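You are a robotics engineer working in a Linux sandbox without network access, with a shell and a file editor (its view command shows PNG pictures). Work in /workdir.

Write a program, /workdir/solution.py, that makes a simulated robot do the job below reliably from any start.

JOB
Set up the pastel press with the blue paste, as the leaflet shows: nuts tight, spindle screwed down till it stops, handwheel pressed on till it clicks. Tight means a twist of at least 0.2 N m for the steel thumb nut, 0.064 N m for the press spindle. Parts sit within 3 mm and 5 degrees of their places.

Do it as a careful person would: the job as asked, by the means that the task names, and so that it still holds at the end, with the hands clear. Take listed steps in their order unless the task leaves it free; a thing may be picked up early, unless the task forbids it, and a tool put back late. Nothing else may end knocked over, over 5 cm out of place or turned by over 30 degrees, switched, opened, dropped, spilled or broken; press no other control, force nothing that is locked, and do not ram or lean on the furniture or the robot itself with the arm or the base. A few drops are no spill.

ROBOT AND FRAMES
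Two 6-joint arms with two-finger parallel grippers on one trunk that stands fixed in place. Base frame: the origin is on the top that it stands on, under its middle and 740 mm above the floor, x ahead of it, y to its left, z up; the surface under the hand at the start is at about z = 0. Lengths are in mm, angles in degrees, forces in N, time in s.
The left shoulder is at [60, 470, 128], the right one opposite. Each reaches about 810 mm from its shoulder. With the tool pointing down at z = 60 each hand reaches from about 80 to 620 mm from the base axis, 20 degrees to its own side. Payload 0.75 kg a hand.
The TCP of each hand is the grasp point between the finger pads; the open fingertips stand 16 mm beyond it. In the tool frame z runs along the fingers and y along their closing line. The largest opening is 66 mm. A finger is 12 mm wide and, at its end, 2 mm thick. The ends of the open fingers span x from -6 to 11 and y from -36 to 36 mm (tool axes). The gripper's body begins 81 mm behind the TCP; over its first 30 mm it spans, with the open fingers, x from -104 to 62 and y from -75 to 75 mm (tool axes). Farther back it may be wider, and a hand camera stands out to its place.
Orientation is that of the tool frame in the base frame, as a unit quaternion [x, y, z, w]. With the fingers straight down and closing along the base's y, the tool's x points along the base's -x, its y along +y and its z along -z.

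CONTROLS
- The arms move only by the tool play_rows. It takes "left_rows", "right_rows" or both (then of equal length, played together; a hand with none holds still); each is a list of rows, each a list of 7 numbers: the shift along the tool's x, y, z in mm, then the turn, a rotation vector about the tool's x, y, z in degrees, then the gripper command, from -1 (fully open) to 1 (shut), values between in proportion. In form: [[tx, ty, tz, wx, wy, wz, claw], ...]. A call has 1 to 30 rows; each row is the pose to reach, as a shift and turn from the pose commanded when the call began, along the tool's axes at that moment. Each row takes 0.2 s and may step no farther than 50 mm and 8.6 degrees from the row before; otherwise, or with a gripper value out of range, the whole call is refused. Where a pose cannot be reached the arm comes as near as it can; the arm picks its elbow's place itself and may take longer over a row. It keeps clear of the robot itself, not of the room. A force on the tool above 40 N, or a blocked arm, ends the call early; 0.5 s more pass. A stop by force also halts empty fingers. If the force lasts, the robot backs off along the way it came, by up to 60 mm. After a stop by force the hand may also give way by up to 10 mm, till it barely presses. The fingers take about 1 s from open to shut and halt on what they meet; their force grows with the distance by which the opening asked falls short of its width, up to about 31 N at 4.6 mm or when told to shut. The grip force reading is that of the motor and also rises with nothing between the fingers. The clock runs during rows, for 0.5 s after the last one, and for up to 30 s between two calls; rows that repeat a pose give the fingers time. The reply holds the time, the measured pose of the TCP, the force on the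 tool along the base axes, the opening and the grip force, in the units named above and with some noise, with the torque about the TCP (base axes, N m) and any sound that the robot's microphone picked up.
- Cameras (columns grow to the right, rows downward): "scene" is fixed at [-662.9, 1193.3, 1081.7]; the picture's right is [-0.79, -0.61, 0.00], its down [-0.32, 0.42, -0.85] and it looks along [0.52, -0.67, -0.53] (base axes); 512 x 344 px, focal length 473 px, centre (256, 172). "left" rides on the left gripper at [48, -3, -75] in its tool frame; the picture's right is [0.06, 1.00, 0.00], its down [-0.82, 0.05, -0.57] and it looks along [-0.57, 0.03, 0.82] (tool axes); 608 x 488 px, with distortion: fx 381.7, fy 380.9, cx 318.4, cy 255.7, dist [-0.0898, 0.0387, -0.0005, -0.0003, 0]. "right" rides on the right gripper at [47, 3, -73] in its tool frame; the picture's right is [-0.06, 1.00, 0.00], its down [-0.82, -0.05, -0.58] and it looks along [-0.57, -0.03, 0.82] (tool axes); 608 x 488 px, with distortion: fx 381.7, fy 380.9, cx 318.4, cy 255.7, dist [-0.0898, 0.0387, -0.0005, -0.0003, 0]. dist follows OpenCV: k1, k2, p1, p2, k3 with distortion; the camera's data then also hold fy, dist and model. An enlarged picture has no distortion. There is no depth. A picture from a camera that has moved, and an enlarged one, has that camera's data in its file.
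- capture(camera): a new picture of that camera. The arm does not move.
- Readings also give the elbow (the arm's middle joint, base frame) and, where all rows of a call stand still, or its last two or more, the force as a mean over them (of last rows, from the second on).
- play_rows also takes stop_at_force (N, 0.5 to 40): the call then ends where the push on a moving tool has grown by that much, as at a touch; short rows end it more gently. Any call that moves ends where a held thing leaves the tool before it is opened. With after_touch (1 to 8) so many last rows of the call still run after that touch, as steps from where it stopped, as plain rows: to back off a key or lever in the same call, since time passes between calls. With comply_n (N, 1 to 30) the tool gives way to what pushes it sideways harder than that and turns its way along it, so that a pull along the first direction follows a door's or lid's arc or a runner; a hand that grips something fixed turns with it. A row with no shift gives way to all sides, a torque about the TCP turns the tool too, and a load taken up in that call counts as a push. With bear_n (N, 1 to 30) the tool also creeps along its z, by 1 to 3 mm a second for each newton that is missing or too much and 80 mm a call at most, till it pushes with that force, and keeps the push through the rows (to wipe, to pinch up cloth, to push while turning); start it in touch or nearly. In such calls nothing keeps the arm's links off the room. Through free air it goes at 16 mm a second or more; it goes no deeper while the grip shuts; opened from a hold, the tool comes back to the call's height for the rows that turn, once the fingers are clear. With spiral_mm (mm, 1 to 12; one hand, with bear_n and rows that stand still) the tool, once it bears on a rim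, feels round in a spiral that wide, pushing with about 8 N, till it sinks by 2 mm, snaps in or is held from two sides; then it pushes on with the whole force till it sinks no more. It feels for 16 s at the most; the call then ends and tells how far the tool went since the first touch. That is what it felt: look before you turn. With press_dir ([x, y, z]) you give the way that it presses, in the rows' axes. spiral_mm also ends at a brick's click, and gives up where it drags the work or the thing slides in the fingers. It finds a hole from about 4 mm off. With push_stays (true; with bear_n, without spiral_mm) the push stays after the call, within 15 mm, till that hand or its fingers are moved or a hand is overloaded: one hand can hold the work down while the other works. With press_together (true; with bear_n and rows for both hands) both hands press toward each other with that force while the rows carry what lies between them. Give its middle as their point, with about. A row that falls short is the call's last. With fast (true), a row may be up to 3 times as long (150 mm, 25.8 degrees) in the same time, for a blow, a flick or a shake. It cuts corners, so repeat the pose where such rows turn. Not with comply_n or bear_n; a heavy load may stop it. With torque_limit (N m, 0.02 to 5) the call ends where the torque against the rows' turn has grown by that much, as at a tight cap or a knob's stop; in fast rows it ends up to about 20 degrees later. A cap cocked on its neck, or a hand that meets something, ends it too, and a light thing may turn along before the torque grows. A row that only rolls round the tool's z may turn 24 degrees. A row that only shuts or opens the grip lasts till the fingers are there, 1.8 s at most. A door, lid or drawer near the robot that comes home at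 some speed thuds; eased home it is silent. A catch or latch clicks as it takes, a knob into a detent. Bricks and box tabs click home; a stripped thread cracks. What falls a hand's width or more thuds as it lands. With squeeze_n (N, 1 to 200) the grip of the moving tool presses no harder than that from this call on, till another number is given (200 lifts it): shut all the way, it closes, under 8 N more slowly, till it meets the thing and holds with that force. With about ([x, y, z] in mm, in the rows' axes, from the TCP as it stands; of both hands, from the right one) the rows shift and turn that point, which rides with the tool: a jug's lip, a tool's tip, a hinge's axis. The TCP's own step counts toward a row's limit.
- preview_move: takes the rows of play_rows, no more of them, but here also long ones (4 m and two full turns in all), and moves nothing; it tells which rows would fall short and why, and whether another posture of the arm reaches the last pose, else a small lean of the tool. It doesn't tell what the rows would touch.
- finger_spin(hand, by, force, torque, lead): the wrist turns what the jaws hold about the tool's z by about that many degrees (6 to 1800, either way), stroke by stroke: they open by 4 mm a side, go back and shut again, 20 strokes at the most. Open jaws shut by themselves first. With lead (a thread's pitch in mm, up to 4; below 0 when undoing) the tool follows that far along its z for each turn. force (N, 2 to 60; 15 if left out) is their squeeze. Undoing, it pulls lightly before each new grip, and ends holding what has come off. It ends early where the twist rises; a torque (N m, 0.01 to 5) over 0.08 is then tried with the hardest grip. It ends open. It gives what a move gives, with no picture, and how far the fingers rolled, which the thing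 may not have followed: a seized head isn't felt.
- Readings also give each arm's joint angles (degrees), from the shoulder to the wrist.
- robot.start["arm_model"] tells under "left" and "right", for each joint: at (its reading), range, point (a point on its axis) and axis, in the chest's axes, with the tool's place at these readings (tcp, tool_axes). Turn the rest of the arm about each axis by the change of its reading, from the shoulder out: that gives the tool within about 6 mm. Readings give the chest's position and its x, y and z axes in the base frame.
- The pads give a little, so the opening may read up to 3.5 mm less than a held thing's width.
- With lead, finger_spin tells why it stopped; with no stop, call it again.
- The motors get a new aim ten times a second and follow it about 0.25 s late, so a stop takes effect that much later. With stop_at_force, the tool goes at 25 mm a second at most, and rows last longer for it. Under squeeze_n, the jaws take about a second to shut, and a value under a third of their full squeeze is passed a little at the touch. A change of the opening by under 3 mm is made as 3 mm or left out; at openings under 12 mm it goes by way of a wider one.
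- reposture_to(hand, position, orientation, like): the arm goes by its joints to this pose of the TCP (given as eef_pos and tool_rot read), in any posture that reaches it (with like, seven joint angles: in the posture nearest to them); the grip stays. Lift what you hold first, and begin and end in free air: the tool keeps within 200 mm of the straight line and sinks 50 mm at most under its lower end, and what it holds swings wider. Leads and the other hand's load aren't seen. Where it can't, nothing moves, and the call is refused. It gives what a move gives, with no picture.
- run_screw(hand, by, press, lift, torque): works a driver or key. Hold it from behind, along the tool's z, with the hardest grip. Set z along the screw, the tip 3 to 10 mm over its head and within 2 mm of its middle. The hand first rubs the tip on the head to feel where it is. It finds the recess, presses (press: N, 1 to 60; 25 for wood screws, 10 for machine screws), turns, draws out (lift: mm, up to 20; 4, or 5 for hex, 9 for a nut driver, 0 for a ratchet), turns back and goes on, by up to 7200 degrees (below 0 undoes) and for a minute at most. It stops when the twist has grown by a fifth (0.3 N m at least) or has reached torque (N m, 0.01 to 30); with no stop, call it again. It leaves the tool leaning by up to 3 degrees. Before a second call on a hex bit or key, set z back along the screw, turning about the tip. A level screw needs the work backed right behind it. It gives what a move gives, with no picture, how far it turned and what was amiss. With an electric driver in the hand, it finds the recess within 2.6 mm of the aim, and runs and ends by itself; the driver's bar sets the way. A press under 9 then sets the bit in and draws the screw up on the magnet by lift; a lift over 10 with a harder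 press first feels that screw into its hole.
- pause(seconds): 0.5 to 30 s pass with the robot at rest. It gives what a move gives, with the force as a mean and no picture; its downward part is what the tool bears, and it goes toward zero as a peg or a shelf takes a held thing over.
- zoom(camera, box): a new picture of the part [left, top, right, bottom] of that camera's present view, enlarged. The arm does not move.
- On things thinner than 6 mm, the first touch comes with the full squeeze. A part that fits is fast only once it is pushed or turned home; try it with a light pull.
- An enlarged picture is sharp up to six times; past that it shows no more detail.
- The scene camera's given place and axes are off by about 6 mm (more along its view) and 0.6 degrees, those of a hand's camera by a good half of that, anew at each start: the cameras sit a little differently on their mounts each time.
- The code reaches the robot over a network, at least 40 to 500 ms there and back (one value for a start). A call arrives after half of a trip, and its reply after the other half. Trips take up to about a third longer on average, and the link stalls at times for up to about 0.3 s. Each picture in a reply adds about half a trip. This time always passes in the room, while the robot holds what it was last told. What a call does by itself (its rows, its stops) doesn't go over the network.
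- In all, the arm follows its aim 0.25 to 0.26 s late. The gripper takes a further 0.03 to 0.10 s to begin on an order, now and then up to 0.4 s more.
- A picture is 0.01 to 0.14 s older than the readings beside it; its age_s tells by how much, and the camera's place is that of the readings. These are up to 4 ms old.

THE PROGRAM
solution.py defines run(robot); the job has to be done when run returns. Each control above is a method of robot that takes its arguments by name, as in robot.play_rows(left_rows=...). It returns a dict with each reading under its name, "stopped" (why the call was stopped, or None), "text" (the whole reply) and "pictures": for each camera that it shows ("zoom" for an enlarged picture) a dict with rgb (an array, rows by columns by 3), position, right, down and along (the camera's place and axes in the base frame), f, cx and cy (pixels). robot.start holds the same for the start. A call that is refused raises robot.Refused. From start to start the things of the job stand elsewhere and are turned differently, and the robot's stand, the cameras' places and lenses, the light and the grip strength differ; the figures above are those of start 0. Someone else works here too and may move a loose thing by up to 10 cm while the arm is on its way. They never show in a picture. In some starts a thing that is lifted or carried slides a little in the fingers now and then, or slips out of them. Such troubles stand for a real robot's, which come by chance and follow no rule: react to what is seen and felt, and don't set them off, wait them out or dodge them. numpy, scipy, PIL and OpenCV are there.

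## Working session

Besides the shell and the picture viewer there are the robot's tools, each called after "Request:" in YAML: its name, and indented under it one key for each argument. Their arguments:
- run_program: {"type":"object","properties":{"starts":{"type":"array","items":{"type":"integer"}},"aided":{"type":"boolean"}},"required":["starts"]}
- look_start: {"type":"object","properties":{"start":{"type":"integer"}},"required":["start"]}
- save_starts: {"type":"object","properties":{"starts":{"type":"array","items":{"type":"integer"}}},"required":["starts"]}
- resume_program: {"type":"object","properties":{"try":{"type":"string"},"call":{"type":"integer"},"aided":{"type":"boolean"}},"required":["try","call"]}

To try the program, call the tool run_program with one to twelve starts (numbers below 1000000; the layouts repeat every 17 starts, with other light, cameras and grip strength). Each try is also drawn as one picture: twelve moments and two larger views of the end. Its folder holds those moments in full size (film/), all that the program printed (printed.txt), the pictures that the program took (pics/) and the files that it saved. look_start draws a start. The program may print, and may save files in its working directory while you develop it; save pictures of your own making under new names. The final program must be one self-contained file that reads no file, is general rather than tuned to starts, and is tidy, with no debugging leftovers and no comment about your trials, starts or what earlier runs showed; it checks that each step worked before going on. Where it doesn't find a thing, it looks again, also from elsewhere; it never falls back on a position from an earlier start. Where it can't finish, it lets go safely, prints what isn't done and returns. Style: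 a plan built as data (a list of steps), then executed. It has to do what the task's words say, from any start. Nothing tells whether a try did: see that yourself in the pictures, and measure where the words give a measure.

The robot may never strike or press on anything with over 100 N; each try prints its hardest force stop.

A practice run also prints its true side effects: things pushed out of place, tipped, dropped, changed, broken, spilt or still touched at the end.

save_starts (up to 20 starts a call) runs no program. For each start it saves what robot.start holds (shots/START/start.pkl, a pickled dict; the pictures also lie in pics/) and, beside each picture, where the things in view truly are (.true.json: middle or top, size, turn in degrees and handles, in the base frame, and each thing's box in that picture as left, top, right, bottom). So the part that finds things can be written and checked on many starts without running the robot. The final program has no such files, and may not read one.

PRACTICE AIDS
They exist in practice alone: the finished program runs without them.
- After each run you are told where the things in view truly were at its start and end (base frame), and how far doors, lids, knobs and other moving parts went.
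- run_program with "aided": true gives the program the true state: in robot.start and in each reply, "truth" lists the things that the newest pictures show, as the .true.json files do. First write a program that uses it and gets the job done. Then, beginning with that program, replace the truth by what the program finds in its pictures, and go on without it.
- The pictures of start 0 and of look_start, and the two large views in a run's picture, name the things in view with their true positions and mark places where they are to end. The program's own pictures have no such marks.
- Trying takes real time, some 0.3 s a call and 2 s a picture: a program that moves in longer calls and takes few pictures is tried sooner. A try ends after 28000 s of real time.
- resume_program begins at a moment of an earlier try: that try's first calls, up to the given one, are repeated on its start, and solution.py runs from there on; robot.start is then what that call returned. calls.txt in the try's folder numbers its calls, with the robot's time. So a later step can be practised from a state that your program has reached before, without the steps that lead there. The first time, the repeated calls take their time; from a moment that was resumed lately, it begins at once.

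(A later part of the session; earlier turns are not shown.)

```bash
cd /workdir && cat src/20_kin.py src/30_view.py src/40_calib.py
```

```text
# ---------------------------------------------------------------- arm model

SHOULDERS = {'left': vec(60, 470, 127.7), 'right': vec(60, -470, 127.7)}
LINKS = np.array([(0, 0, 0), (0, 0, 0), (59.55, 0, 300.1), (0, 0, 200), (0, 0, 100), (0, 0, 199.5)])
JOINT_AXES = (2, 1, 1, 2, 1, 2)
LOWEST, HIGHEST = vec(-170, -95, 27, -120, 14, -171), vec(170, 67, 168, 120, 124.5, 171)
LINK_MASSES = ((1, (20, 0, 200), 0.8), (2, (0, 0, 105), 0.3), (3, (0, 0, 50), 0.4), (5, (0, 0, -100), 0.9))


def link_frames(joints):
    """The six link frames (the last is the tool) about the shoulder, for each row of joint angles."""
    angles = np.radians(np.atleast_2d(joints))
    frames = np.tile(np.eye(4), (len(angles), 6, 1, 1))
    frames[:, :, :3, 3] = LINKS
    for i, axis in enumerate(JOINT_AXES):
        a, b = (axis + 1) % 3, (axis + 2) % 3
        frames[:, i, a, a] = frames[:, i, b, b] = np.cos(angles[:, i])
        frames[:, i, b, a], frames[:, i, a, b] = np.sin(angles[:, i]), -np.sin(angles[:, i])
        if i:
            frames[:, i] = frames[:, i - 1] @ frames[:, i]
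    return frames


def solve_joints(tools):
    """Joint angles, elbow up, for tool poses about the shoulder; out of reach the arm is left straight."""
    wrist = tools[:, :3, 3] - LINKS[5, 2] * tools[:, :3, 2]
    upper, lower, knee = norm(LINKS[2]), 300.0, np.arctan2(LINKS[2, 0], LINKS[2, 2])
    bend = np.arccos(np.clip(((wrist ** 2).sum(1) - upper ** 2 - lower ** 2) / (2 * upper * lower), -1, 1))
    joints = np.zeros((len(tools), 6))
    joints[:, 0] = np.arctan2(wrist[:, 1], wrist[:, 0])
    joints[:, 1] = (np.arctan2(norm(wrist[:, :2], axis=1), wrist[:, 2]) - knee
                    - np.arctan2(lower * np.sin(bend), upper + lower * np.cos(bend)))
    joints[:, 2] = bend + knee
    R = link_frames(np.degrees(joints))[:, 2, :3, :3].transpose(0, 2, 1) @ tools[:, :3, :3]
    joints[:, 3] = np.arctan2(R[:, 1, 2], R[:, 0, 2])
    joints[:, 4] = np.arccos(np.clip(R[:, 2, 2], -1, 1))
    joints[:, 5] = np.arctan2(R[:, 2, 1], -R[:, 2, 0])
    return np.degrees(joints)


def joint_room(joints):
    """Degrees left to the nearest joint limit; below zero where a posture cannot be taken."""
    camera_to_forearm = np.maximum(97 - joints[..., 4], 143 - abs(joints[..., 5]))
    return np.minimum(np.minimum(joints - LOWEST, HIGHEST - joints).min(-1), camera_to_forearm)


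def turning_effect(axes, origins, point):
    """Columns of shift and turn of a point for one degree about each of the axes."""
    return np.c_[np.radians(np.cross(axes, point - origins)), axes].T


def frame_effect(frame, point):
    """Columns of shift and turn of a point for a unit twist of the frame that carries it."""
    return np.c_[np.r_[frame[:3, :3], np.zeros((3, 3))], turning_effect(frame[:3, :3].T, frame[:3, 3], point)]


def joint_effect(frames, point):
    return turning_effect(frames[range(6), :3, JOINT_AXES], frames[:, :3, 3], point)


def gravity_torques(joints):
    frames = link_frames(joints)
    torques = np.zeros((len(frames), 6))
    for link, centre, mass in LINK_MASSES:
        levers = (frames[:, link] @ vec(*centre, 1))[:, None, :3] - frames[:, :link + 1, :3, 3]
        axes = frames[:, range(link + 1), :3, JOINT_AXES[:link + 1]].transpose(1, 0, 2)
        torques[:, :link + 1] += (axes[..., 1] * levers[..., 0] - axes[..., 0] * levers[..., 1]) * mass * 9.81e-3
    return torques


class ArmModel:
    """Where tool and camera truly are for given motor angles.

    errors has a row each for joint zeros, sag per N m, joint scale, the arm's footing and the camera's mount.
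    """
    SPREAD = np.array([(1.5, 1, 1, 4, 2, 5), (0, .05, .1, .3, .3, 0), (.002,) * 6, (3, 4, 2, .35, .35, 0),
                       (2.2, 2.2, 6, .25, .25, .25)]) + 1e-6
    MIDDLE = vec(0, 10, 70, 0, 100, 0)

    def __init__(self, side, mount):
        self.shoulder = shift(*SHOULDERS[side])
        self.read_mount = mount
        self.errors = np.zeros((5, 6))

    @property
    def footing(self):
        return self.shoulder @ twist(self.errors[3])

    @property
    def mount(self):
        return self.read_mount @ twist(self.errors[4])

    def deflection(self, joints):
        return self.errors[0] + self.errors[1] * gravity_torques(joints) + self.errors[2] * (joints - self.MIDDLE)

    def frames(self, joints):
        return self.footing @ link_frames(joints + self.deflection(joints))

    def tool(self, joints):
        return self.frames(joints)[0, 5]

    def read_tool(self, joints):
        return self.shoulder @ link_frames(joints)[0, 5]

    def joints_for(self, tools):
        """Motor angles that truly bring the tool to a pose, or to each of many."""
        tools = np.asarray(tools)
        true = solve_joints(inv(self.footing) @ tools.reshape(-1, 4, 4))
        return (true - self.deflection(true - self.errors[0])).reshape(*tools.shape[:-2], 6)

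    def sharpened(self, joints, read_tool, trust=1.0):
        """Rounded joint readings, improved with the tool pose that was read."""
        joints, rounded = joints.copy(), joints
        weights = vec(1, 1, 1, 9, 9, 9)
        for _ in range(2):
            frames = self.shoulder @ link_frames(joints)[0]
            J = joint_effect(frames, frames[5, :3, 3])
            miss = np.r_[(read_tool - frames[5])[:3, 3], untwist(read_tool @ inv(frames[5]))[3:]]
            joints += np.linalg.solve(J.T * weights @ J + 9 * trust * np.eye(6),
                                      J.T @ (weights * miss) + 9 * trust * (rounded - joints))
        return joints

    def error_effect(self, joints, point, in_hand):
        """How a point that rides with the camera moves with each entry of errors."""
        frames = self.frames(joints)[0]
        J = joint_effect(frames, point)
        arm = np.c_[J, J * gravity_torques(joints), J * (joints - self.MIDDLE), frame_effect(self.footing, point)]
        return np.c_[arm * (not in_hand), frame_effect(frames[5] @ self.mount, point)]


# ---------------------------------------------------------------- pictures

Fit = namedtuple('Fit', 'pose weight slope score count')


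def ramp(value, low, high):
    return np.clip((value - low) / (high - low), 0, 1)


def sample(image, pixels, border=cv2.BORDER_REPLICATE):
    pixels = pixels.astype(np.float32)
    return cv2.remap(image, pixels[..., 0], pixels[..., 1], cv2.INTER_LINEAR, borderMode=border)


class View:
    """A picture from a hand camera, with the posture in which it was taken."""

    def __init__(self, picture, model, joints, opening):
        self.rgb, self.model, self.joints = picture['rgb'], model, joints
        self.focal = vec(picture['f'], picture.get('fy', picture['f']))
        self.centre = vec(picture['cx'], picture['cy']) - 0.5
        self.lens = np.array(picture.get('dist', np.zeros(5)), float)
        self.fingers = [Finger(opening, 1), Finger(opening, -1)]
        self.robot = []

    @property
    def smooth(self):
        return cv2.GaussianBlur(self.rgb.astype(np.float32), (0, 0), 0.7)

    @property
    @lru_cache(maxsize=6)
    def lab(self):
        return cv2.cvtColor(self.smooth / 255, cv2.COLOR_RGB2Lab)

    @property
    @lru_cache(maxsize=2)
    def colours(self):
        """Maps from 0 to 1 of where the picture has each named colour, judged against the table's own."""
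        return colour_maps(self.smooth, self.open_pixels())

    @property
    def tool(self):
        return self.model.tool(self.joints)

    @property
    def camera(self):
        return self.tool @ self.model.mount

    def project(self, points):
        xy = points[..., :2] / np.maximum(points[..., 2:], 1.0)
        r2 = np.minimum((xy ** 2).sum(-1, keepdims=True), 2.0)
        x, y = np.clip(xy[..., :1], -2, 2), np.clip(xy[..., 1:], -2, 2)
        k1, k2, p1, p2 = self.lens[:4]
        skew = np.concatenate([2 * p1 * x * y + p2 * (r2 + 2 * x * x), p1 * (r2 + 2 * y * y) + 2 * p2 * x * y], -1)
        return (xy * (1 + k1 * r2 + k2 * r2 * r2) + skew) * self.focal + self.centre

    def rays(self, pixels):
        K = np.array([(self.focal[0], 0, self.centre[0]), (0, self.focal[1], self.centre[1]), (0, 0, 1)])
        xy = cv2.undistortPoints(np.array(pixels, float).reshape(-1, 1, 2), K, self.lens).reshape(-1, 2)
        return np.c_[xy, np.ones(len(xy))]

    def on_level(self, pixels, height):
        """Where the rays through the pixels meet a level plane."""
        camera = self.camera
        rays = self.rays(pixels) @ camera[:3, :3].T
        return camera[:3, 3] + rays * (height - camera[2, 3]) / np.minimum(rays[:, 2:], -0.05)

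    def sees(self, points, blockers):
        """Which points (camera frame) are in the picture and behind none of the (solids, pose) blockers."""
        pixels = self.project(points)
        seen = (points[:, 2] > 20) & (pixels > 4).all(1) & (pixels < np.subtract(self.rgb.shape[1::-1], 5)).all(1)
        for solids, place in blockers:
            back = inv(place)
            local = apply(back, points[seen])
            seen[seen] = ~np.any([solid.hides(local, back[:3, 3] - local) for solid in solids], 0)
        return seen

    def outline(self, solids, place, blockers):
        """The visible edge points of a body at place (camera frame), with their pixels and normals."""
        step = max(0.6, 3.0 * norm(place[:3, 3]) / self.focal[0])
        lines = [line for solid in solids for line in solid.edges(inv(place)[:3, 3], step)]
        points, tangents = (np.vstack(column) for column in zip(*lines))
        own = [(solids, place)] if solids is not self.fingers else []
        seen = self.sees(apply(place, points), own + blockers)
        points, tangents = points[seen], tangents[seen]
        pixels = self.project(apply(place, points))
        normals = (self.project(apply(place, points + 0.1 * tangents)) - pixels)[:, ::-1] * (1, -1)
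        return points, pixels, normals / (norm(normals, axis=1, keepdims=True) + 1e-12)

    def find_edges(self, pixels, normals, reach):
        """For each pixel, the distance along its normal to the likeliest edge, and how distinct that is."""
        steps = np.arange(-reach - 2, reach + 3)
        along = pixels[:, None] + steps[:, None] * normals[:, None]
        sideways = normals[:, None, ::-1] * (1.5, -1.5)
        profile = sum(sample(self.lab, along + k * sideways) for k in (-1, 0, 1)) / 3
        contrast = norm(profile[:, 2:] - profile[:, :-2], axis=-1)
        a, b, c = contrast[:, :-2], contrast[:, 1:-1], contrast[:, 2:]
        peaks = np.where((b >= a) & (b > c), b, 0)
        offsets = steps[2:-2] + np.clip(0.5 * (a - c) / np.minimum(a - 2 * b + c, -1e-6), -0.5, 0.5)
        best = range(len(peaks)), (np.minimum(peaks, 12) * np.exp(-(offsets / reach) ** 2)).argmax(1)
        return offsets[best], ramp(peaks[best], 1.2, 6.0)

    def best_shift(self, points, normals, doubt, reach):
        """The likely shift of some edge points (camera frame), by up to reach pixels, that lays them best on edges."""
        steps = np.arange(-reach, reach + 0.1, 1.5)
        grid = np.stack(np.meshgrid(steps, steps), -1).reshape(-1, 2)
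        effect = self.project(points.mean(0) + np.eye(3)) - self.project(points.mean(0))
        shifts = grid @ np.linalg.solve(effect.T @ doubt @ effect + 0.02 * np.eye(2), effect.T @ doubt)
        every = max(1, len(points) // 120)
        moved, across = self.project(points[::every] + shifts[:, None]), 1.5 * normals[::every]
        step = sample(self.lab, moved + across) - sample(self.lab, moved - across)
        contrast = np.minimum(norm(step, axis=-1), 12) + np.minimum(norm(step[..., 1:], axis=-1), 12)
        unlikely = (shifts @ np.linalg.inv(doubt + 0.01 * np.eye(3)) * shifts).sum(1)
        return shifts[(contrast.mean(1) * (1 - unlikely / 100)).argmax()]

    def edge_effect(self, place, points, normals):
        """How far each edge point moves along its normal (pixels) with a twist of its body."""
        seen = apply(place, points)
        pull = normals * self.focal / seen[:, 2:]
        pull = np.c_[pull, -(pull * seen[:, :2]).sum(1) / seen[:, 2]] @ place[:3, :3]
        return np.c_[pull, np.radians(np.cross(points, pull))]

    def align(self, solids, guess, doubt, blockers):
        """Fit a body's outline to the picture, from a guess (camera frame) with covariance doubt."""
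        firmness = np.linalg.inv(doubt + 1e-6 * np.eye(6))
        place, fit = guess, Fit(guess, np.zeros((6, 6)), np.zeros(6), 0.0, 0)
        points, pixels, normals = self.outline(solids, place, blockers)
        if len(points) < 12:
            return fit
        J = self.edge_effect(place, points, normals)
        spread = np.sqrt(np.percentile((J @ doubt * J).sum(1), 85))
        if spread > 1.5:
            axes = place[:3, :3]
            move = self.best_shift(apply(place, points), normals, axes @ doubt[:3, :3] @ axes.T, min(3 * spread, 45))
            place = shift(*move) @ place
        for reach in [r for r in (12, 9, 6) if r < spread] + [4, 3, 2, 2]:
            points, pixels, normals = self.outline(solids, place, blockers)
            if len(points) < 12:
                break
            offsets, strength = self.find_edges(pixels, normals, reach)
            J, move = self.edge_effect(place, points, normals), np.zeros(6)
            drift = firmness @ untwist(inv(guess) @ place)
            for scale in (0.6, 0.4, 0.3, 0.3):
                weights = strength / (1 + ((offsets - J @ move) / (scale * reach)) ** 2) ** 2 / (0.35 * reach) ** 2
                weight = J.T * weights @ J
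                move = np.linalg.solve(weight + firmness, J.T @ (weights * offsets) - drift)
            place, misses = place @ twist(move), offsets - J @ move
            score = ((abs(misses) < 1.0) & (strength > 0.2)).mean()
            fit = Fit(place, weight, J.T @ (weights * misses), score, len(points))
        return fit

    def best_fit(self, solids, guesses, blockers):
        """Fit from several guesses, each with its doubt; the first is given up only for one that is clearly better."""
        fits = [self.align(solids, guess, doubt, blockers) for guess, doubt in guesses]
        rival = max(fits, key=lambda fit: fit.score * (fit.count >= 25))
        return rival if rival.score > fits[0].score + 0.12 else fits[0]

    def from_above(self, colour, xs, ys, height, blockers):
        """A colour map laid on a level grid, and the weight that the view has at each of its cells."""
        coarse = np.meshgrid(xs.reshape(-1, 4).mean(1), ys.reshape(-1, 4).mean(1), height, indexing='ij')
        points = apply(inv(self.camera), np.concatenate(coarse, -1))
        nearness = np.clip(points[..., 2:], 0, 1) * (300 / norm(points, axis=-1, keepdims=True)) ** 3
        if blockers:
            nearness *= self.sees(points.reshape(-1, 3), blockers).reshape(nearness.shape)
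        fine = cv2.resize(np.dstack([self.project(points), nearness]).astype(np.float32), (len(ys), len(xs)))
        return [fine[..., 2] * sample(self.colours[name], fine, cv2.BORDER_CONSTANT) for name in (colour, 'room')]

    def open_pixels(self):
        """A map of where the picture shows the room and not the fingers."""
        height, width = self.rgb.shape[:2]
        grid = np.stack(np.meshgrid(np.arange(1.5, width, 4), np.arange(1.5, height, 4)), -1)
        far = apply(self.model.mount, self.rays(grid) * 300)
        hidden = np.any([finger.hides(far, self.model.mount[:3, 3] - far) for finger in self.fingers], 0)
        hidden = cv2.resize(hidden.reshape(grid.shape[:2]).astype(np.uint8), (width, height))
        return 1 - cv2.dilate(hidden, np.ones((7, 7), np.uint8)).astype(np.float32)


def colour_maps(rgb, room):
    logs = np.log(rgb + 4)
    tones = np.stack([logs[..., 0] - logs[..., 1], logs[..., 2] - logs[..., 1], logs[..., 1]], -1)
    some = tones[::4, ::4][room[::4, ::4] > 0]
    table = vec(0.14, -0.29, 5.0)
    for width in (0.16, 0.1, 0.07):
        near = (norm(some[:, :2] - table[:2], axis=1) < width) & (some[:, 2] > 4.0)
        if near.sum() > 100:
            table = np.median(some[near], 0)
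    red, blue, light = np.moveaxis(tones - table.astype(np.float32), -1, 0)
    colourless = ramp(blue, 0.6, 0.5) * ramp(red, -0.25, -0.18)
    plain = colourless * ramp(blue - red, 0.14, 0.24)
    maps = {
        'room': 1.0,
        'table': ramp(np.hypot(red, blue), 0.16, 0.1) * ramp(light, -0.9, -0.7),
        'vivid': ramp(np.hypot(red, blue), 0.33, 0.45),
        'green': ramp(red, -0.18, -0.25) * ramp(blue, 0.5, 0.4) * ramp(blue, 0.03, 0.1),
        'plain': plain,
        'grey': plain * ramp(light, -0.65, -0.45),
        'black': colourless * ramp(blue - red, 0.03, 0.13) * ramp(light, -0.25, -0.7),
        'blue': ramp(blue, 0.55, 0.75),
        'red': ramp(red, 0.35, 0.5),
        'brass': ramp(blue, -0.35, -0.6) * ramp(red, 0.55, 0.4),
        'wood': ramp(red, 0.04, 0.08) * ramp(red, 0.45, 0.35) * ramp(blue, -0.45, -0.3),
    }
    return {name: (value * room).astype(np.float32) for name, value in maps.items()}


# ---------------------------------------------------------------- calibration

Sighting = namedtuple('Sighting', 'model joints thing pose weight slope')


class Calibration:
    """A joint estimate of both arms' errors and of where the things on the table stand.

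    It is the least-squares fit to all sightings; one whose thing is None shows the arm's own fingers.
    moves holds, for each thing, the x, y and yaw by which it has been moved from where it was first supposed.
    """
    SCATTER = vec(0.2, 0.2, 0.25, 0.04, 0.04, 0.04)

    def __init__(self, models):
        self.models, self.things, self.sightings, self.moves = list(models), [], [], np.zeros(0)
        self.spread = np.tile(ArmModel.SPREAD.ravel(), 2)
        self.covariance = np.diag(self.spread ** 2)

    def include(self, thing, spread=3.0):
        if thing is not None and thing not in self.things:
            self.things.append(thing)
            self.moves, self.spread = np.r_[self.moves, 0, 0, 0], np.r_[self.spread, [spread] * 3]
            self.covariance = block_diag(self.covariance, np.eye(3) * spread ** 2)

    def forget(self, thing):
        """Keep what a thing has told about the arms, but no longer say where it is."""
        if thing in self.things:
            stand_in = Thing(thing.kind, thing.pose)
            self.things[self.things.index(thing)] = stand_in
            self.sightings = [s._replace(thing=stand_in) if s.thing is thing else s for s in self.sightings]

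    def predict(self, model, joints, thing):
        """Where the camera should see a thing, and how that changes with each unknown."""
        tool = model.tool(joints)
        place = tool if thing is None else thing.pose
        effect = np.zeros((6, len(self.spread)))
        first = 30 * self.models.index(model)
        effect[:, first:first + 30] = -model.error_effect(joints, place[:3, 3], thing is None)
        if thing in self.things:
            first = 60 + 3 * self.things.index(thing)
            effect[:, first:first + 3] = np.eye(6)[:, (0, 1, 5)]
        return inv(tool @ model.mount) @ place, in_own_axes(place) @ effect

    def expect(self, view, thing):
        """Where a view should show a thing, with the covariance of that."""
        place, effect = self.predict(view.model, view.joints, thing)
        return place, effect @ self.covariance @ effect.T + np.diag(self.SCATTER ** 2) * 9

    def add(self, view, thing, fit):
        self.include(thing)
        scatter = self.SCATTER * (1 if thing is None or thing.kind == 'press' else vec(2, 2, 6, 100, 100, 5))
        own = in_own_axes(np.eye(4) if thing is None else thing.pose)
        kept = np.eye(6) - fit.weight @ np.linalg.inv(fit.weight + own / scatter ** 2 @ own.T)
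        self.sightings.append(Sighting(view.model, view.joints, thing, fit.pose, kept @ fit.weight, kept @ fit.slope))
        self.solve()

    def solve(self):
        for iteration in range(8):
            normal = np.diag(self.spread ** -2.0)
            pull = -normal @ np.r_[np.ravel([model.errors for model in self.models]), self.moves]
            for s in self.sightings:
                place, effect = self.predict(s.model, s.joints, s.thing)
                miss = untwist(inv(s.pose) @ place)
                belief = 1 / (1 + miss @ s.weight @ miss / 40) if iteration > 1 or s is not self.sightings[-1] else 1
                normal += belief * effect.T @ s.weight @ effect
                pull += belief * effect.T @ (s.slope - s.weight @ miss)
            self.covariance = np.linalg.inv(normal)
            change = self.covariance @ pull
            self.moves += change[60:]
            for model, part in zip(self.models, change[:60].reshape(2, 5, 6)):
                model.errors += part
            for thing, (x, y, yaw) in zip(self.things, change[60:].reshape(-1, 3)):
                thing.pose = shift(*thing.at) @ flat(x, y, yaw) @ pose(thing.pose[:3, :3])
            if iteration > 1 and abs(change).max() < 0.02:
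                break
```

```bash
cd /workdir && cat src/50_arm.py src/55_room.py
```

```text
# ---------------------------------------------------------------- moving an arm

def eased(count):
    """Shares of the way for so many rows, starting and ending gently."""
    speeds = np.minimum(np.minimum(np.arange(count), np.arange(count)[::-1]) + 0.7, 3)
    return np.cumsum(speeds) / speeds.sum()


def row_count(start, end, step, angle=7.5):
    change = untwist(inv(start) @ end)
    return max(norm(change[:3]) / step, norm(change[3:]) / angle)


class Arm:
    """One arm: what it reads, what it was last told, and how to make it truly follow."""
    SAG = vec(0, -0.188, -0.1, -0.5, -0.3, 0)
    FRICTION, LOAD_FRICTION = vec(0.16, 0.58, 0.47, 0.16, 0.22, 0.2), vec(0, 0.08, 0, 0, 0, 0)

    def __init__(self, side, robot, readings):
        self.side, self.robot, self.readings = side, robot, readings
        self.signs = vec(-1, 1, 1, -1, 1, -1) if side == 'left' else np.ones(6)
        self.model = ArmModel(side, np.eye(4))
        self.command, self.anchored = self.model.read_tool(self.joints), False
        self.first_picture = robot.start['pictures'][side]
        self.model.read_mount = inv(self.command) @ camera_pose(self.first_picture)
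        self.claw = 1 - 2 * min(self.opening / WIDE_OPEN, 1)
        self.trim = np.zeros(6)
        self.held, self.hold, self.shut_at = None, None, 0.0
        self.clicks, self.mishaps = 0, np.zeros((0, 6))

    def reading(self, name):
        return np.array(self.readings[f'{self.side}_{name}'], float)

    @property
    def joints(self):
        read_tool = pose(Rotation.from_quat(self.reading('tool_rot')).as_matrix(), self.reading('eef_pos'))
        return self.model.sharpened(np.delete(self.reading('joint angles'), 2) * self.signs, read_tool)

    @property
    def tool(self):
        return self.model.tool(self.joints)

    @property
    def opening(self):
        return float(self.reading('width'))

    @property
    def twist(self):
        """The clockwise torque about the upright, from the last joint alone, which has the least friction."""
        along = self.model.read_tool(self.joints)[:3, 2]
        return along @ self.reading('wrist_torque') / self.tool[2, 2]

    def wariness(self, postures):
        """A cost for postures like those in which something has gone wrong."""
        return 15 * ramp(abs(postures[:, None] - self.mishaps).max(2), 45, 15).sum(1)

    def call(self, control, **arguments):
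        try:
            reply = getattr(self.robot, control)(**arguments)
        except self.robot.Refused as refusal:
            raise Trouble(f'the {self.side} arm refuses to move ({refusal})') from refusal
        self.readings.update(reply)
        self.clicks += 'snap' in reply['text']
        if reply.get('stopped') or 'heard' in reply['text']: log('   !', reply.get('stopped'), [l for l in reply['text'].split(chr(10)) if 'heard' in l])  #D
        return reply

    def look(self):
        picture = self.robot.capture(camera=self.side)['pictures'][self.side]
        read_tool = camera_pose(picture) @ inv(self.model.read_mount)
        return View(picture, self.model, self.model.sharpened(self.joints, read_tool, 0.02), self.opening)

    def imagine(self, joints):
        """A view that tells what the lens would take in from a posture."""
        return View(self.first_picture, self.model, joints, WIDE_OPEN)

    def lead(self, joints, sense):
        """How far the motors' aim has to lie beyond the joints when these turn in the given sense."""
        torques = gravity_torques(joints).reshape(joints.shape)
        return self.trim + self.SAG * torques + (self.FRICTION + self.LOAD_FRICTION * abs(torques)) * sense

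    def strain(self):
        """How far the motors' aim lies beyond the joints now."""
        return solve_joints((inv(self.model.shoulder) @ self.command)[None])[0] - self.joints

    def relax(self):
        """Take the lead out of the command, so that the arm does not creep on."""
        self.play([self.model.read_tool(self.joints + self.lead(self.joints, 0))])

    def anchor(self):
        """Tell the arm in absolute terms to stay where it is, so that its command is known exactly."""
        aim = self.joints + self.lead(self.joints, 0)
        command = self.model.read_tool(aim)
        with suppress(Trouble):
            self.call('reposture_to', hand=self.side, position=command[:3, 3].tolist(),
                      orientation=Rotation.from_matrix(command[:3, :3]).as_quat().tolist(),
                      like=np.insert(aim * self.signs, 2, 0).tolist())
            self.command, self.anchored = command, True
        log('   anchored', self.anchored)  #D

    def play(self, commands, angle=8.3, **options):
        """Command tool poses, a row for each. Tells whether the arm went all the way."""
        poses = [self.command]
        for command in commands:
            count, last = int(row_count(poses[-1], command, 48, angle)) + 1, poses[-1]
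            poses += [between(last, command, (k + 1) / count) for k in range(count)]
        for chunk in np.array_split(poses[1:], (len(poses) + 28) // 30):
            rows = [[*untwist(inv(self.command) @ command).round(4).tolist(), float(self.claw)] for command in chunk]
            reply = self.call('play_rows', **{f'{self.side}_rows': rows}, **options)
            if reply['stopped'] or 'out of reach' in reply['text']:
                log('   ! cut short', reply['text'].split(chr(10))[-1][:200])  #D
                self.command, self.anchored = self.model.read_tool(self.joints), False
                self.check_load()
                return False
            self.command = chunk[-1]
            self.check_load()
        return True

    def has_load(self):
        return self.held is not None and self.opening > self.shut_at - 6

    def check_load(self):
        if self.held and not self.has_load():
            raise Trouble(f'the {self.held.kind} has left the fingers')

    def sweep(self, path, learning=0.7, **options):
        """Follow rows of joint angles, leading each joint by its sag and friction, and learn from how it ends."""
        if not self.anchored:
            self.anchor()
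        joints = self.joints
        middle = self.lead(joints, 0)
        runs = [np.clip((self.strain() - middle) / (self.lead(joints, 1) - middle), -1, 1)]
        for step in np.diff(np.vstack([joints, path]), axis=0):
            runs.append(np.clip(np.where(step * runs[-1] < 0, np.clip(runs[-1], -1, 1), runs[-1]) + step / 0.1, -6, 6))
        commands = [self.model.read_tool(aim) for aim in path + self.lead(path, np.clip(runs[1:], -1, 1))]
        if not self.play(commands + commands[-1:], **options):
            return False
        surprise = np.clip(self.strain() - self.lead(self.joints, np.sign(runs[-1])), -0.5, 0.5)
        self.trim += learning * surprise * (abs(runs[-1]) == 6)
        return True

    def line(self, *targets, step=12.0):
        """Move the tool straight to each pose in turn, by about step mm a row, and so that the shoulder keeps up."""
        tools = [self.tool]
        for target in targets:
            start = tools[-1]
            count = max(row_count(start, target, step), np.ptp(self.model.joints_for([start, target])[:, 1]))
            tools += [between(start, target, share) for share in eased(int(count + 2.5))]
        if not self.sweep(self.model.joints_for(tools[1:])):
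            raise Trouble(f'the {self.side} hand was stopped on its way')

    def glide(self, *offsets, step=3.0):
        """Shift the command by each offset in turn. Rows that do not turn are followed most repeatably."""
        commands = [self.command]
        for offset in offsets:
            commands += [shift(*offset * share) @ commands[-1] for share in eased(int(norm(offset) / step + 1.5))]
        return self.play(commands[1:])

    def first_in_reach(self, tools):
        in_reach = joint_room(self.model.joints_for(tools)) > 3
        return tools[np.argmax(in_reach) if in_reach.any() else -1]

    def drawn_back(self, tool, most):
        """A pose as far back along the fingers as the arm can go, up to so many mm."""
        return self.first_in_reach([tool @ shift(0, 0, -back) for back in range(most, 15, -5)])

    def run_up(self, tool, most=30):
        """A pose, up to so many mm higher, from which coming down to the given one takes up the joints' slack."""
        outward, sideways = turn(0, 0, self.model.joints_for(tool)[0])[:3, :2].T
        return self.first_in_reach([shift(*height * UP + 5 * sideways - inward * outward) @ tool
                                    for height in np.arange(most, 0, -12.5) for inward in (0, 8, 16, 24)])

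    def come_down_to(self, tool):
        self.line(self.run_up(tool), tool)

    def settle(self, goal, point, within):
        """Bring a point of the tool within so many mm of a goal, each time coming down in just the same way."""
        run_up = (self.run_up(self.tool) - self.tool)[:3, 3]
        for attempt in range(10):
            miss = goal - apply(self.tool, point)
            log('   settle', -miss)  #D
            if norm(miss[:2]) < within * (1 + 0.2 * attempt) and -6 < miss[2] < 2.5:
                return
            if not self.glide(miss / np.sqrt(1 + 1.5 * attempt) + run_up, -run_up, step=10):
                break
        raise Trouble(f'the {self.side} arm does not come to rest where it should')

    def lower(self, height, force=4.5):
        """Go straight down to a height, or till something bears the tool. Gives what is left of the way."""
        force += max(self.reading('force')[2], 1.5)
        for _ in range(14):
            gap = self.tool[2, 3] - height
            log('   lower', gap, self.tool[:2, 3], self.reading('force'))  #D
            if gap < 0.9 or self.reading('force')[2] > force or not self.glide(-UP * np.clip(gap, 1.5, 7)):
                break
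        return self.tool[2, 3] - height

    def swivel(self, start, pivot, angle, sink, dip=0.0, **options):
        """Turn clockwise about an upright axis while sinking, on the way by a dip more. Tells whether that got done."""
        upright = tilt(start) > 179
        shares = eased(int(abs(angle) / (22 if upright else 7.5) + 2.3))
        stages = list(zip(angle * shares, sink * shares + dip * ramp(shares, 1, 0.7)))
        if upright:
            return self.play([self.command @ flat(0, 0, *stage) for stage in stages], 24, **options)
        return self.sweep(self.model.joints_for([screwed(start, pivot, *stage) for stage in stages]), 0, **options)

    def set_jaws(self, opening):
        """Choose the opening that the jaws take during the next move."""
        self.claw = 1 - 2 * np.clip(opening / WIDE_OPEN, 0, 1)

    def jaws(self, opening, **options):
        self.set_jaws(opening)
        self.play([self.command], **options)

    def close_on(self, thing, width):
        self.jaws(0, squeeze_n=SQUEEZES.get(thing.kind, 200))
        self.shut_at = self.opening
        if abs(self.opening + 1 - width) > 3:
            raise Trouble(f'the {thing.kind} was not gripped')

    def let_go(self):
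        """Open the fingers and draw them back."""
        self.held = None
        self.relax()
        self.jaws(max(self.shut_at + 10, self.opening))
        self.line(self.drawn_back(self.tool, 45), step=8)


def screwed(T, pivot, angle, sink):
    """A pose turned clockwise about the upright through a point, and lowered."""
    return shift(*pivot - sink * UP) @ turn(0, 0, -angle) @ shift(*-pivot) @ T


def turned(start, end):
    """How far a tool has turned clockwise about the upright, up to nearly a whole turn."""
    return (heading(start[:, 1]) - heading(end[:, 1]) + 10) % 360 - 10


def camera_pose(picture):
    axes = np.array([picture[name] for name in ('right', 'down', 'along')], float).T
    return pose(Rotation.from_matrix(axes).as_matrix(), picture['position'])


# ---------------------------------------------------------------- keeping clear

HAND = [Block(-17, 17, -76, 76, -101, -74), Block(-29, 29, -34, 34, -101, -73), Block(-38, 18, -20, 38, -135, -100),
        Block(-114, -60, -23, 23, -140, -96), Block(-60, -38, -14, 14, -125, -100), Block(28, 62, -12, 12, -100, -72),
        Drum(34, -230, -135)]
FOREARM, UPPER_ARM = Block(-26, 26, -38, 38, -20, 320), Block(-25, 85, -50, 50, 0, 325)
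HAND_POINTS = hull(HAND)
FAR, TRAVEL_HEIGHT = 40.0, 88.0
REST = vec(0, -25, 95, 0, 105, 0)


def finger_points(opening):
    return hull([Finger(opening, 1), Finger(opening, -1)])


def lowest(frames, cloud):
    """The height of the lowest point of a cloud that rides with a frame, or with each of many."""
    return (frames[..., 2, :3] @ cloud.T).min(-1) + frames[..., 2, 3]


def distances(things, points):
    """For each point, how far it is from the nearest of the things, up to twice FAR."""
    nearest = np.full(len(points), 2 * FAR)
    for thing in things:
        middles, halves, radii = map(np.array, zip(*(solid.bounds() for solid in thing.solids if solid.z1 > solid.z0)))
        reach = halves + radii[:, None] + 2 * FAR
        x, y, z = thing.pose[:3, :3].T @ (points - thing.at).T
        low, high = (middles - reach).min(0), (middles + reach).max(0)
        near = np.flatnonzero((x > low[0]) & (x < high[0]) & (y > low[1]) & (y < high[1]) & (z < high[2]))
        x, y, z = (abs(axis[near] - middles[:, i, None]) - halves[:, i, None] for i, axis in enumerate((x, y, z)))
        nearest[near] = np.minimum(nearest[near], corner_distance(corner_distance(x, y) - radii[:, None], z).min(0))
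    return nearest


def corner_distance(a, b):
    """The distance from a square corner, given how far a point lies outside each of its two faces."""
    return np.sqrt(np.maximum(a, 0) ** 2 + np.maximum(b, 0) ** 2) + np.minimum(np.maximum(a, b), 0)


class Cloud:
    """Points on a moving body, sorted into cells so that only those near something have to be looked at."""

    def __init__(self, points):
        cells, cell_of = np.unique(np.floor(points / 32), axis=0, return_inverse=True)
        self.points, self.middles, self.cell_of = points, cells * 32 + 16, cell_of.ravel()

    def distances(self, things, frames):
        """For each pose of the body, how far it is from the things, up to FAR."""
        middles = self.middles @ frames[:, :3, :3].transpose(0, 2, 1) + frames[:, None, :3, 3]
        rough = distances(things, middles.reshape(-1, 3)).reshape(middles.shape[:2])
        frame, point = np.nonzero((rough - 28 < np.minimum(rough.min(1, keepdims=True) + 28, FAR))[:, self.cell_of])
        nearest = np.full(len(frames), FAR)
        points = np.einsum('pij,pj->pi', frames[frame, :3, :3], self.points[point]) + frames[frame, :3, 3]
        if len(points):
            np.minimum.at(nearest, frame, distances(things, points))
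        return nearest


def hand_with(points):
    """The hand, with the points of its fingers and of what they hold."""
    return Cloud(np.vstack([HAND_POINTS, points]))


FOREARM_CLOUD, OPEN_HAND = Cloud(FOREARM.hull()), hand_with(finger_points(WIDE_OPEN))


class Room:
    """All that is known to stand in the arms' way, and ways round it."""

    def __init__(self, arms):
        self.arms = arms
        footing = [Drum(102, 0, 7.5), Drum(66, 0, 90), Drum(110, 90, 190), Block(-210, 0, -50, 50, 0, 50)]
        self.things = [Thing('arm base', shift(*at[:2], 0), 'fixed', footing) for at in SHOULDERS.values()]
        self.things += [Thing('mast foot', np.eye(4), 'fixed', [Drum(52, 0, 32), Drum(42, 0, 85)]),
                        Thing('mast', shift(0, 0, 60) @ turn(0, -18, 0), 'fixed', [Drum(40, 0, 600)])]

    def all(self, kind, state=None):
        return [thing for thing in self.things if thing.kind == kind and state in (None, thing.state)]

    def gap_round(self, thing, ignoring=()):
        """How far a thing stands from all others."""
        others = [other for other in self.things if other.state != 'held' and other not in (thing, *ignoring)]
        return distances(others, thing.points).min()

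    def has_space_for(self, thing):
        return self.gap_round(thing) > -4

    def gap_round_circle(self, spot, radius, ignoring=()):
        return self.gap_round(Thing('circle', shift(*spot[:2], 0), 'loose', [Drum(radius, 9, 40)]), ignoring)

    def obstacles(self, arm, ignoring=()):
        things = [thing for thing in self.things if thing.state != 'held' and thing not in ignoring]
        for other in self.arms:
            if other not in (arm, *ignoring):
                frames = other.model.frames(other.joints)[0]
                hand = [Block(-114, 62, -76, 76, -230, -72), Block(-28, 28, -62, 62, -72, 17)]
                things += [Thing('arm', frames[link], 'fixed', solids)
                           for link, solids in ((1, [UPPER_ARM]), (2, [FOREARM]), (5, hand))]
        return things

    def clearance(self, arm, path, hand, ignoring=()):
        """For each posture, how far the forearm and the hand are from all things, and the hand's body from the table."""
        frames, things = arm.model.frames(path), self.obstacles(arm, ignoring)
        return np.min([hand.distances(things, frames[:, 5]), FOREARM_CLOUD.distances(things, frames[:, 2]),
                       lowest(frames[:, 5], HAND_POINTS)], 0)

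    def route(self, arm, goal, margin):
        """Postures through which an arm can swing to a goal, keeping the margin wherever its two ends allow."""
        points = finger_points(max(arm.opening, (1 - arm.claw) * WIDE_OPEN / 2))
        hand = hand_with(np.vstack([points, apply(arm.hold, hull(arm.held.solids))]) if arm.held else points)
        floor = TRAVEL_HEIGHT - margin

        def room_at(postures):
            tools = arm.model.frames(postures)[:, 5]
            return tools[:, :3, 3], np.c_[self.clearance(arm, postures, hand), lowest(tools, hand.points) - floor]

        def shortfall(postures):
            places, room = room_at(postures)
            wanted = (end_room + 0.2 * norm(places[:, None] - end_places, axis=2, keepdims=True)).min(1)
            return np.maximum(np.minimum(wanted, margin) - 1 - room, 0).max(1)

        ends = np.array([arm.joints, goal])
        end_places, end_room = room_at(ends)
        stops = waypoints(arm, ends)
        stops = np.vstack([ends, stops[shortfall(stops) < 4]])
        places = link_frames(stops)[:, 5, :3, 3]
        costs = 3 + norm(places[:, None] - places, axis=2) / 40 + norm(stops[:, None] - stops, axis=2) / 30
        known = np.zeros(costs.shape, bool)
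        while True:
            lengths, previous = dijkstra(costs * np.where(known, 1, 1 + known.sum() / 40), indices=1,
                                         return_predecessors=True)
            if np.isinf(lengths[0]) or known.sum() > 800:
                raise Trouble(f'there is no clear way for the {arm.side} arm')
            path = [0]
            while path[-1] != 1:
                path.append(previous[path[-1]])
            legs = [leg for leg in zip(path, path[1:]) if not known[leg]]
            if not legs:
                log('route', path, known.sum() // 2, sum(costs[leg] for leg in zip(path, path[1:])), places[path, 2] + 128, end_room[:, 0])  #D
                return stops[path]
            for a, b in legs:
                lack = shortfall(np.linspace(stops[a], stops[b], 3 + int(swing_rows(stops[a], stops[b]) * 2.5))).max()
                costs[a, b] = costs[b, a] = costs[a, b] + (2 * lack if lack < min(12, end_room[:, 0].min() + 3) else np.inf)
                known[a, b] = known[b, a] = True

    def travel(self, arm, goal, margin=28.0):
        """Swing an arm to a posture, round all that is in the way; more gently with a load."""
        stops = self.route(arm, goal, margin)
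        path = [start + share * (end - start) for start, end in zip(stops, stops[1:])
                for share in eased(int(swing_rows(start, end) * (1.4 if arm.held else 1) + 3))]
        if not arm.sweep(np.array(path + [goal])):
            raise Trouble(f'the {arm.side} arm was stopped on its way')

    def park(self, but=None):
        for arm in self.arms:
            if arm is not but and abs(arm.joints - REST).max() > 8:
                self.travel(arm, REST)


def waypoints(arm, ends):
    """Postures with the tool beside and above where it is at the two ends of a route, and some high up."""
    sideways = [np.zeros(3)] + [turn(0, 0, yaw)[:3, 0] * far for yaw in range(0, 360, 45) for far in (80, 170)]
    shifts = np.array([shift(*offset + height * UP) for offset in sideways for height in (10, 50, 110, 180, 270)])
    high = [vec(waist, -15, 85, 0, 105, roll) for waist in np.linspace(*ends[:, 0], 3)
            for roll in np.clip(np.linspace(*ends[:, 5], 3), -140, 140)]
    stops = np.vstack([arm.model.joints_for(shifts @ arm.model.tool(end)) for end in ends] + high)
    return stops[joint_room(stops) > 1]


def swing_rows(start, end):
    """How many rows at full speed a swing between two postures takes."""
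    tools = link_frames(np.linspace(start, end, 5))[:, 5]
    cosines = ((tools[1:, :3, :3] * tools[:-1, :3, :3]).sum((1, 2)) - 1) / 2
    angle = np.degrees(np.arccos(min(cosines.min() + 1e-9, 1)))
    return max(norm(np.diff(tools[:, :3, 3], axis=0), axis=1).max() / 11, angle / 1.95, abs(end - start)[1] / 2.8)
```

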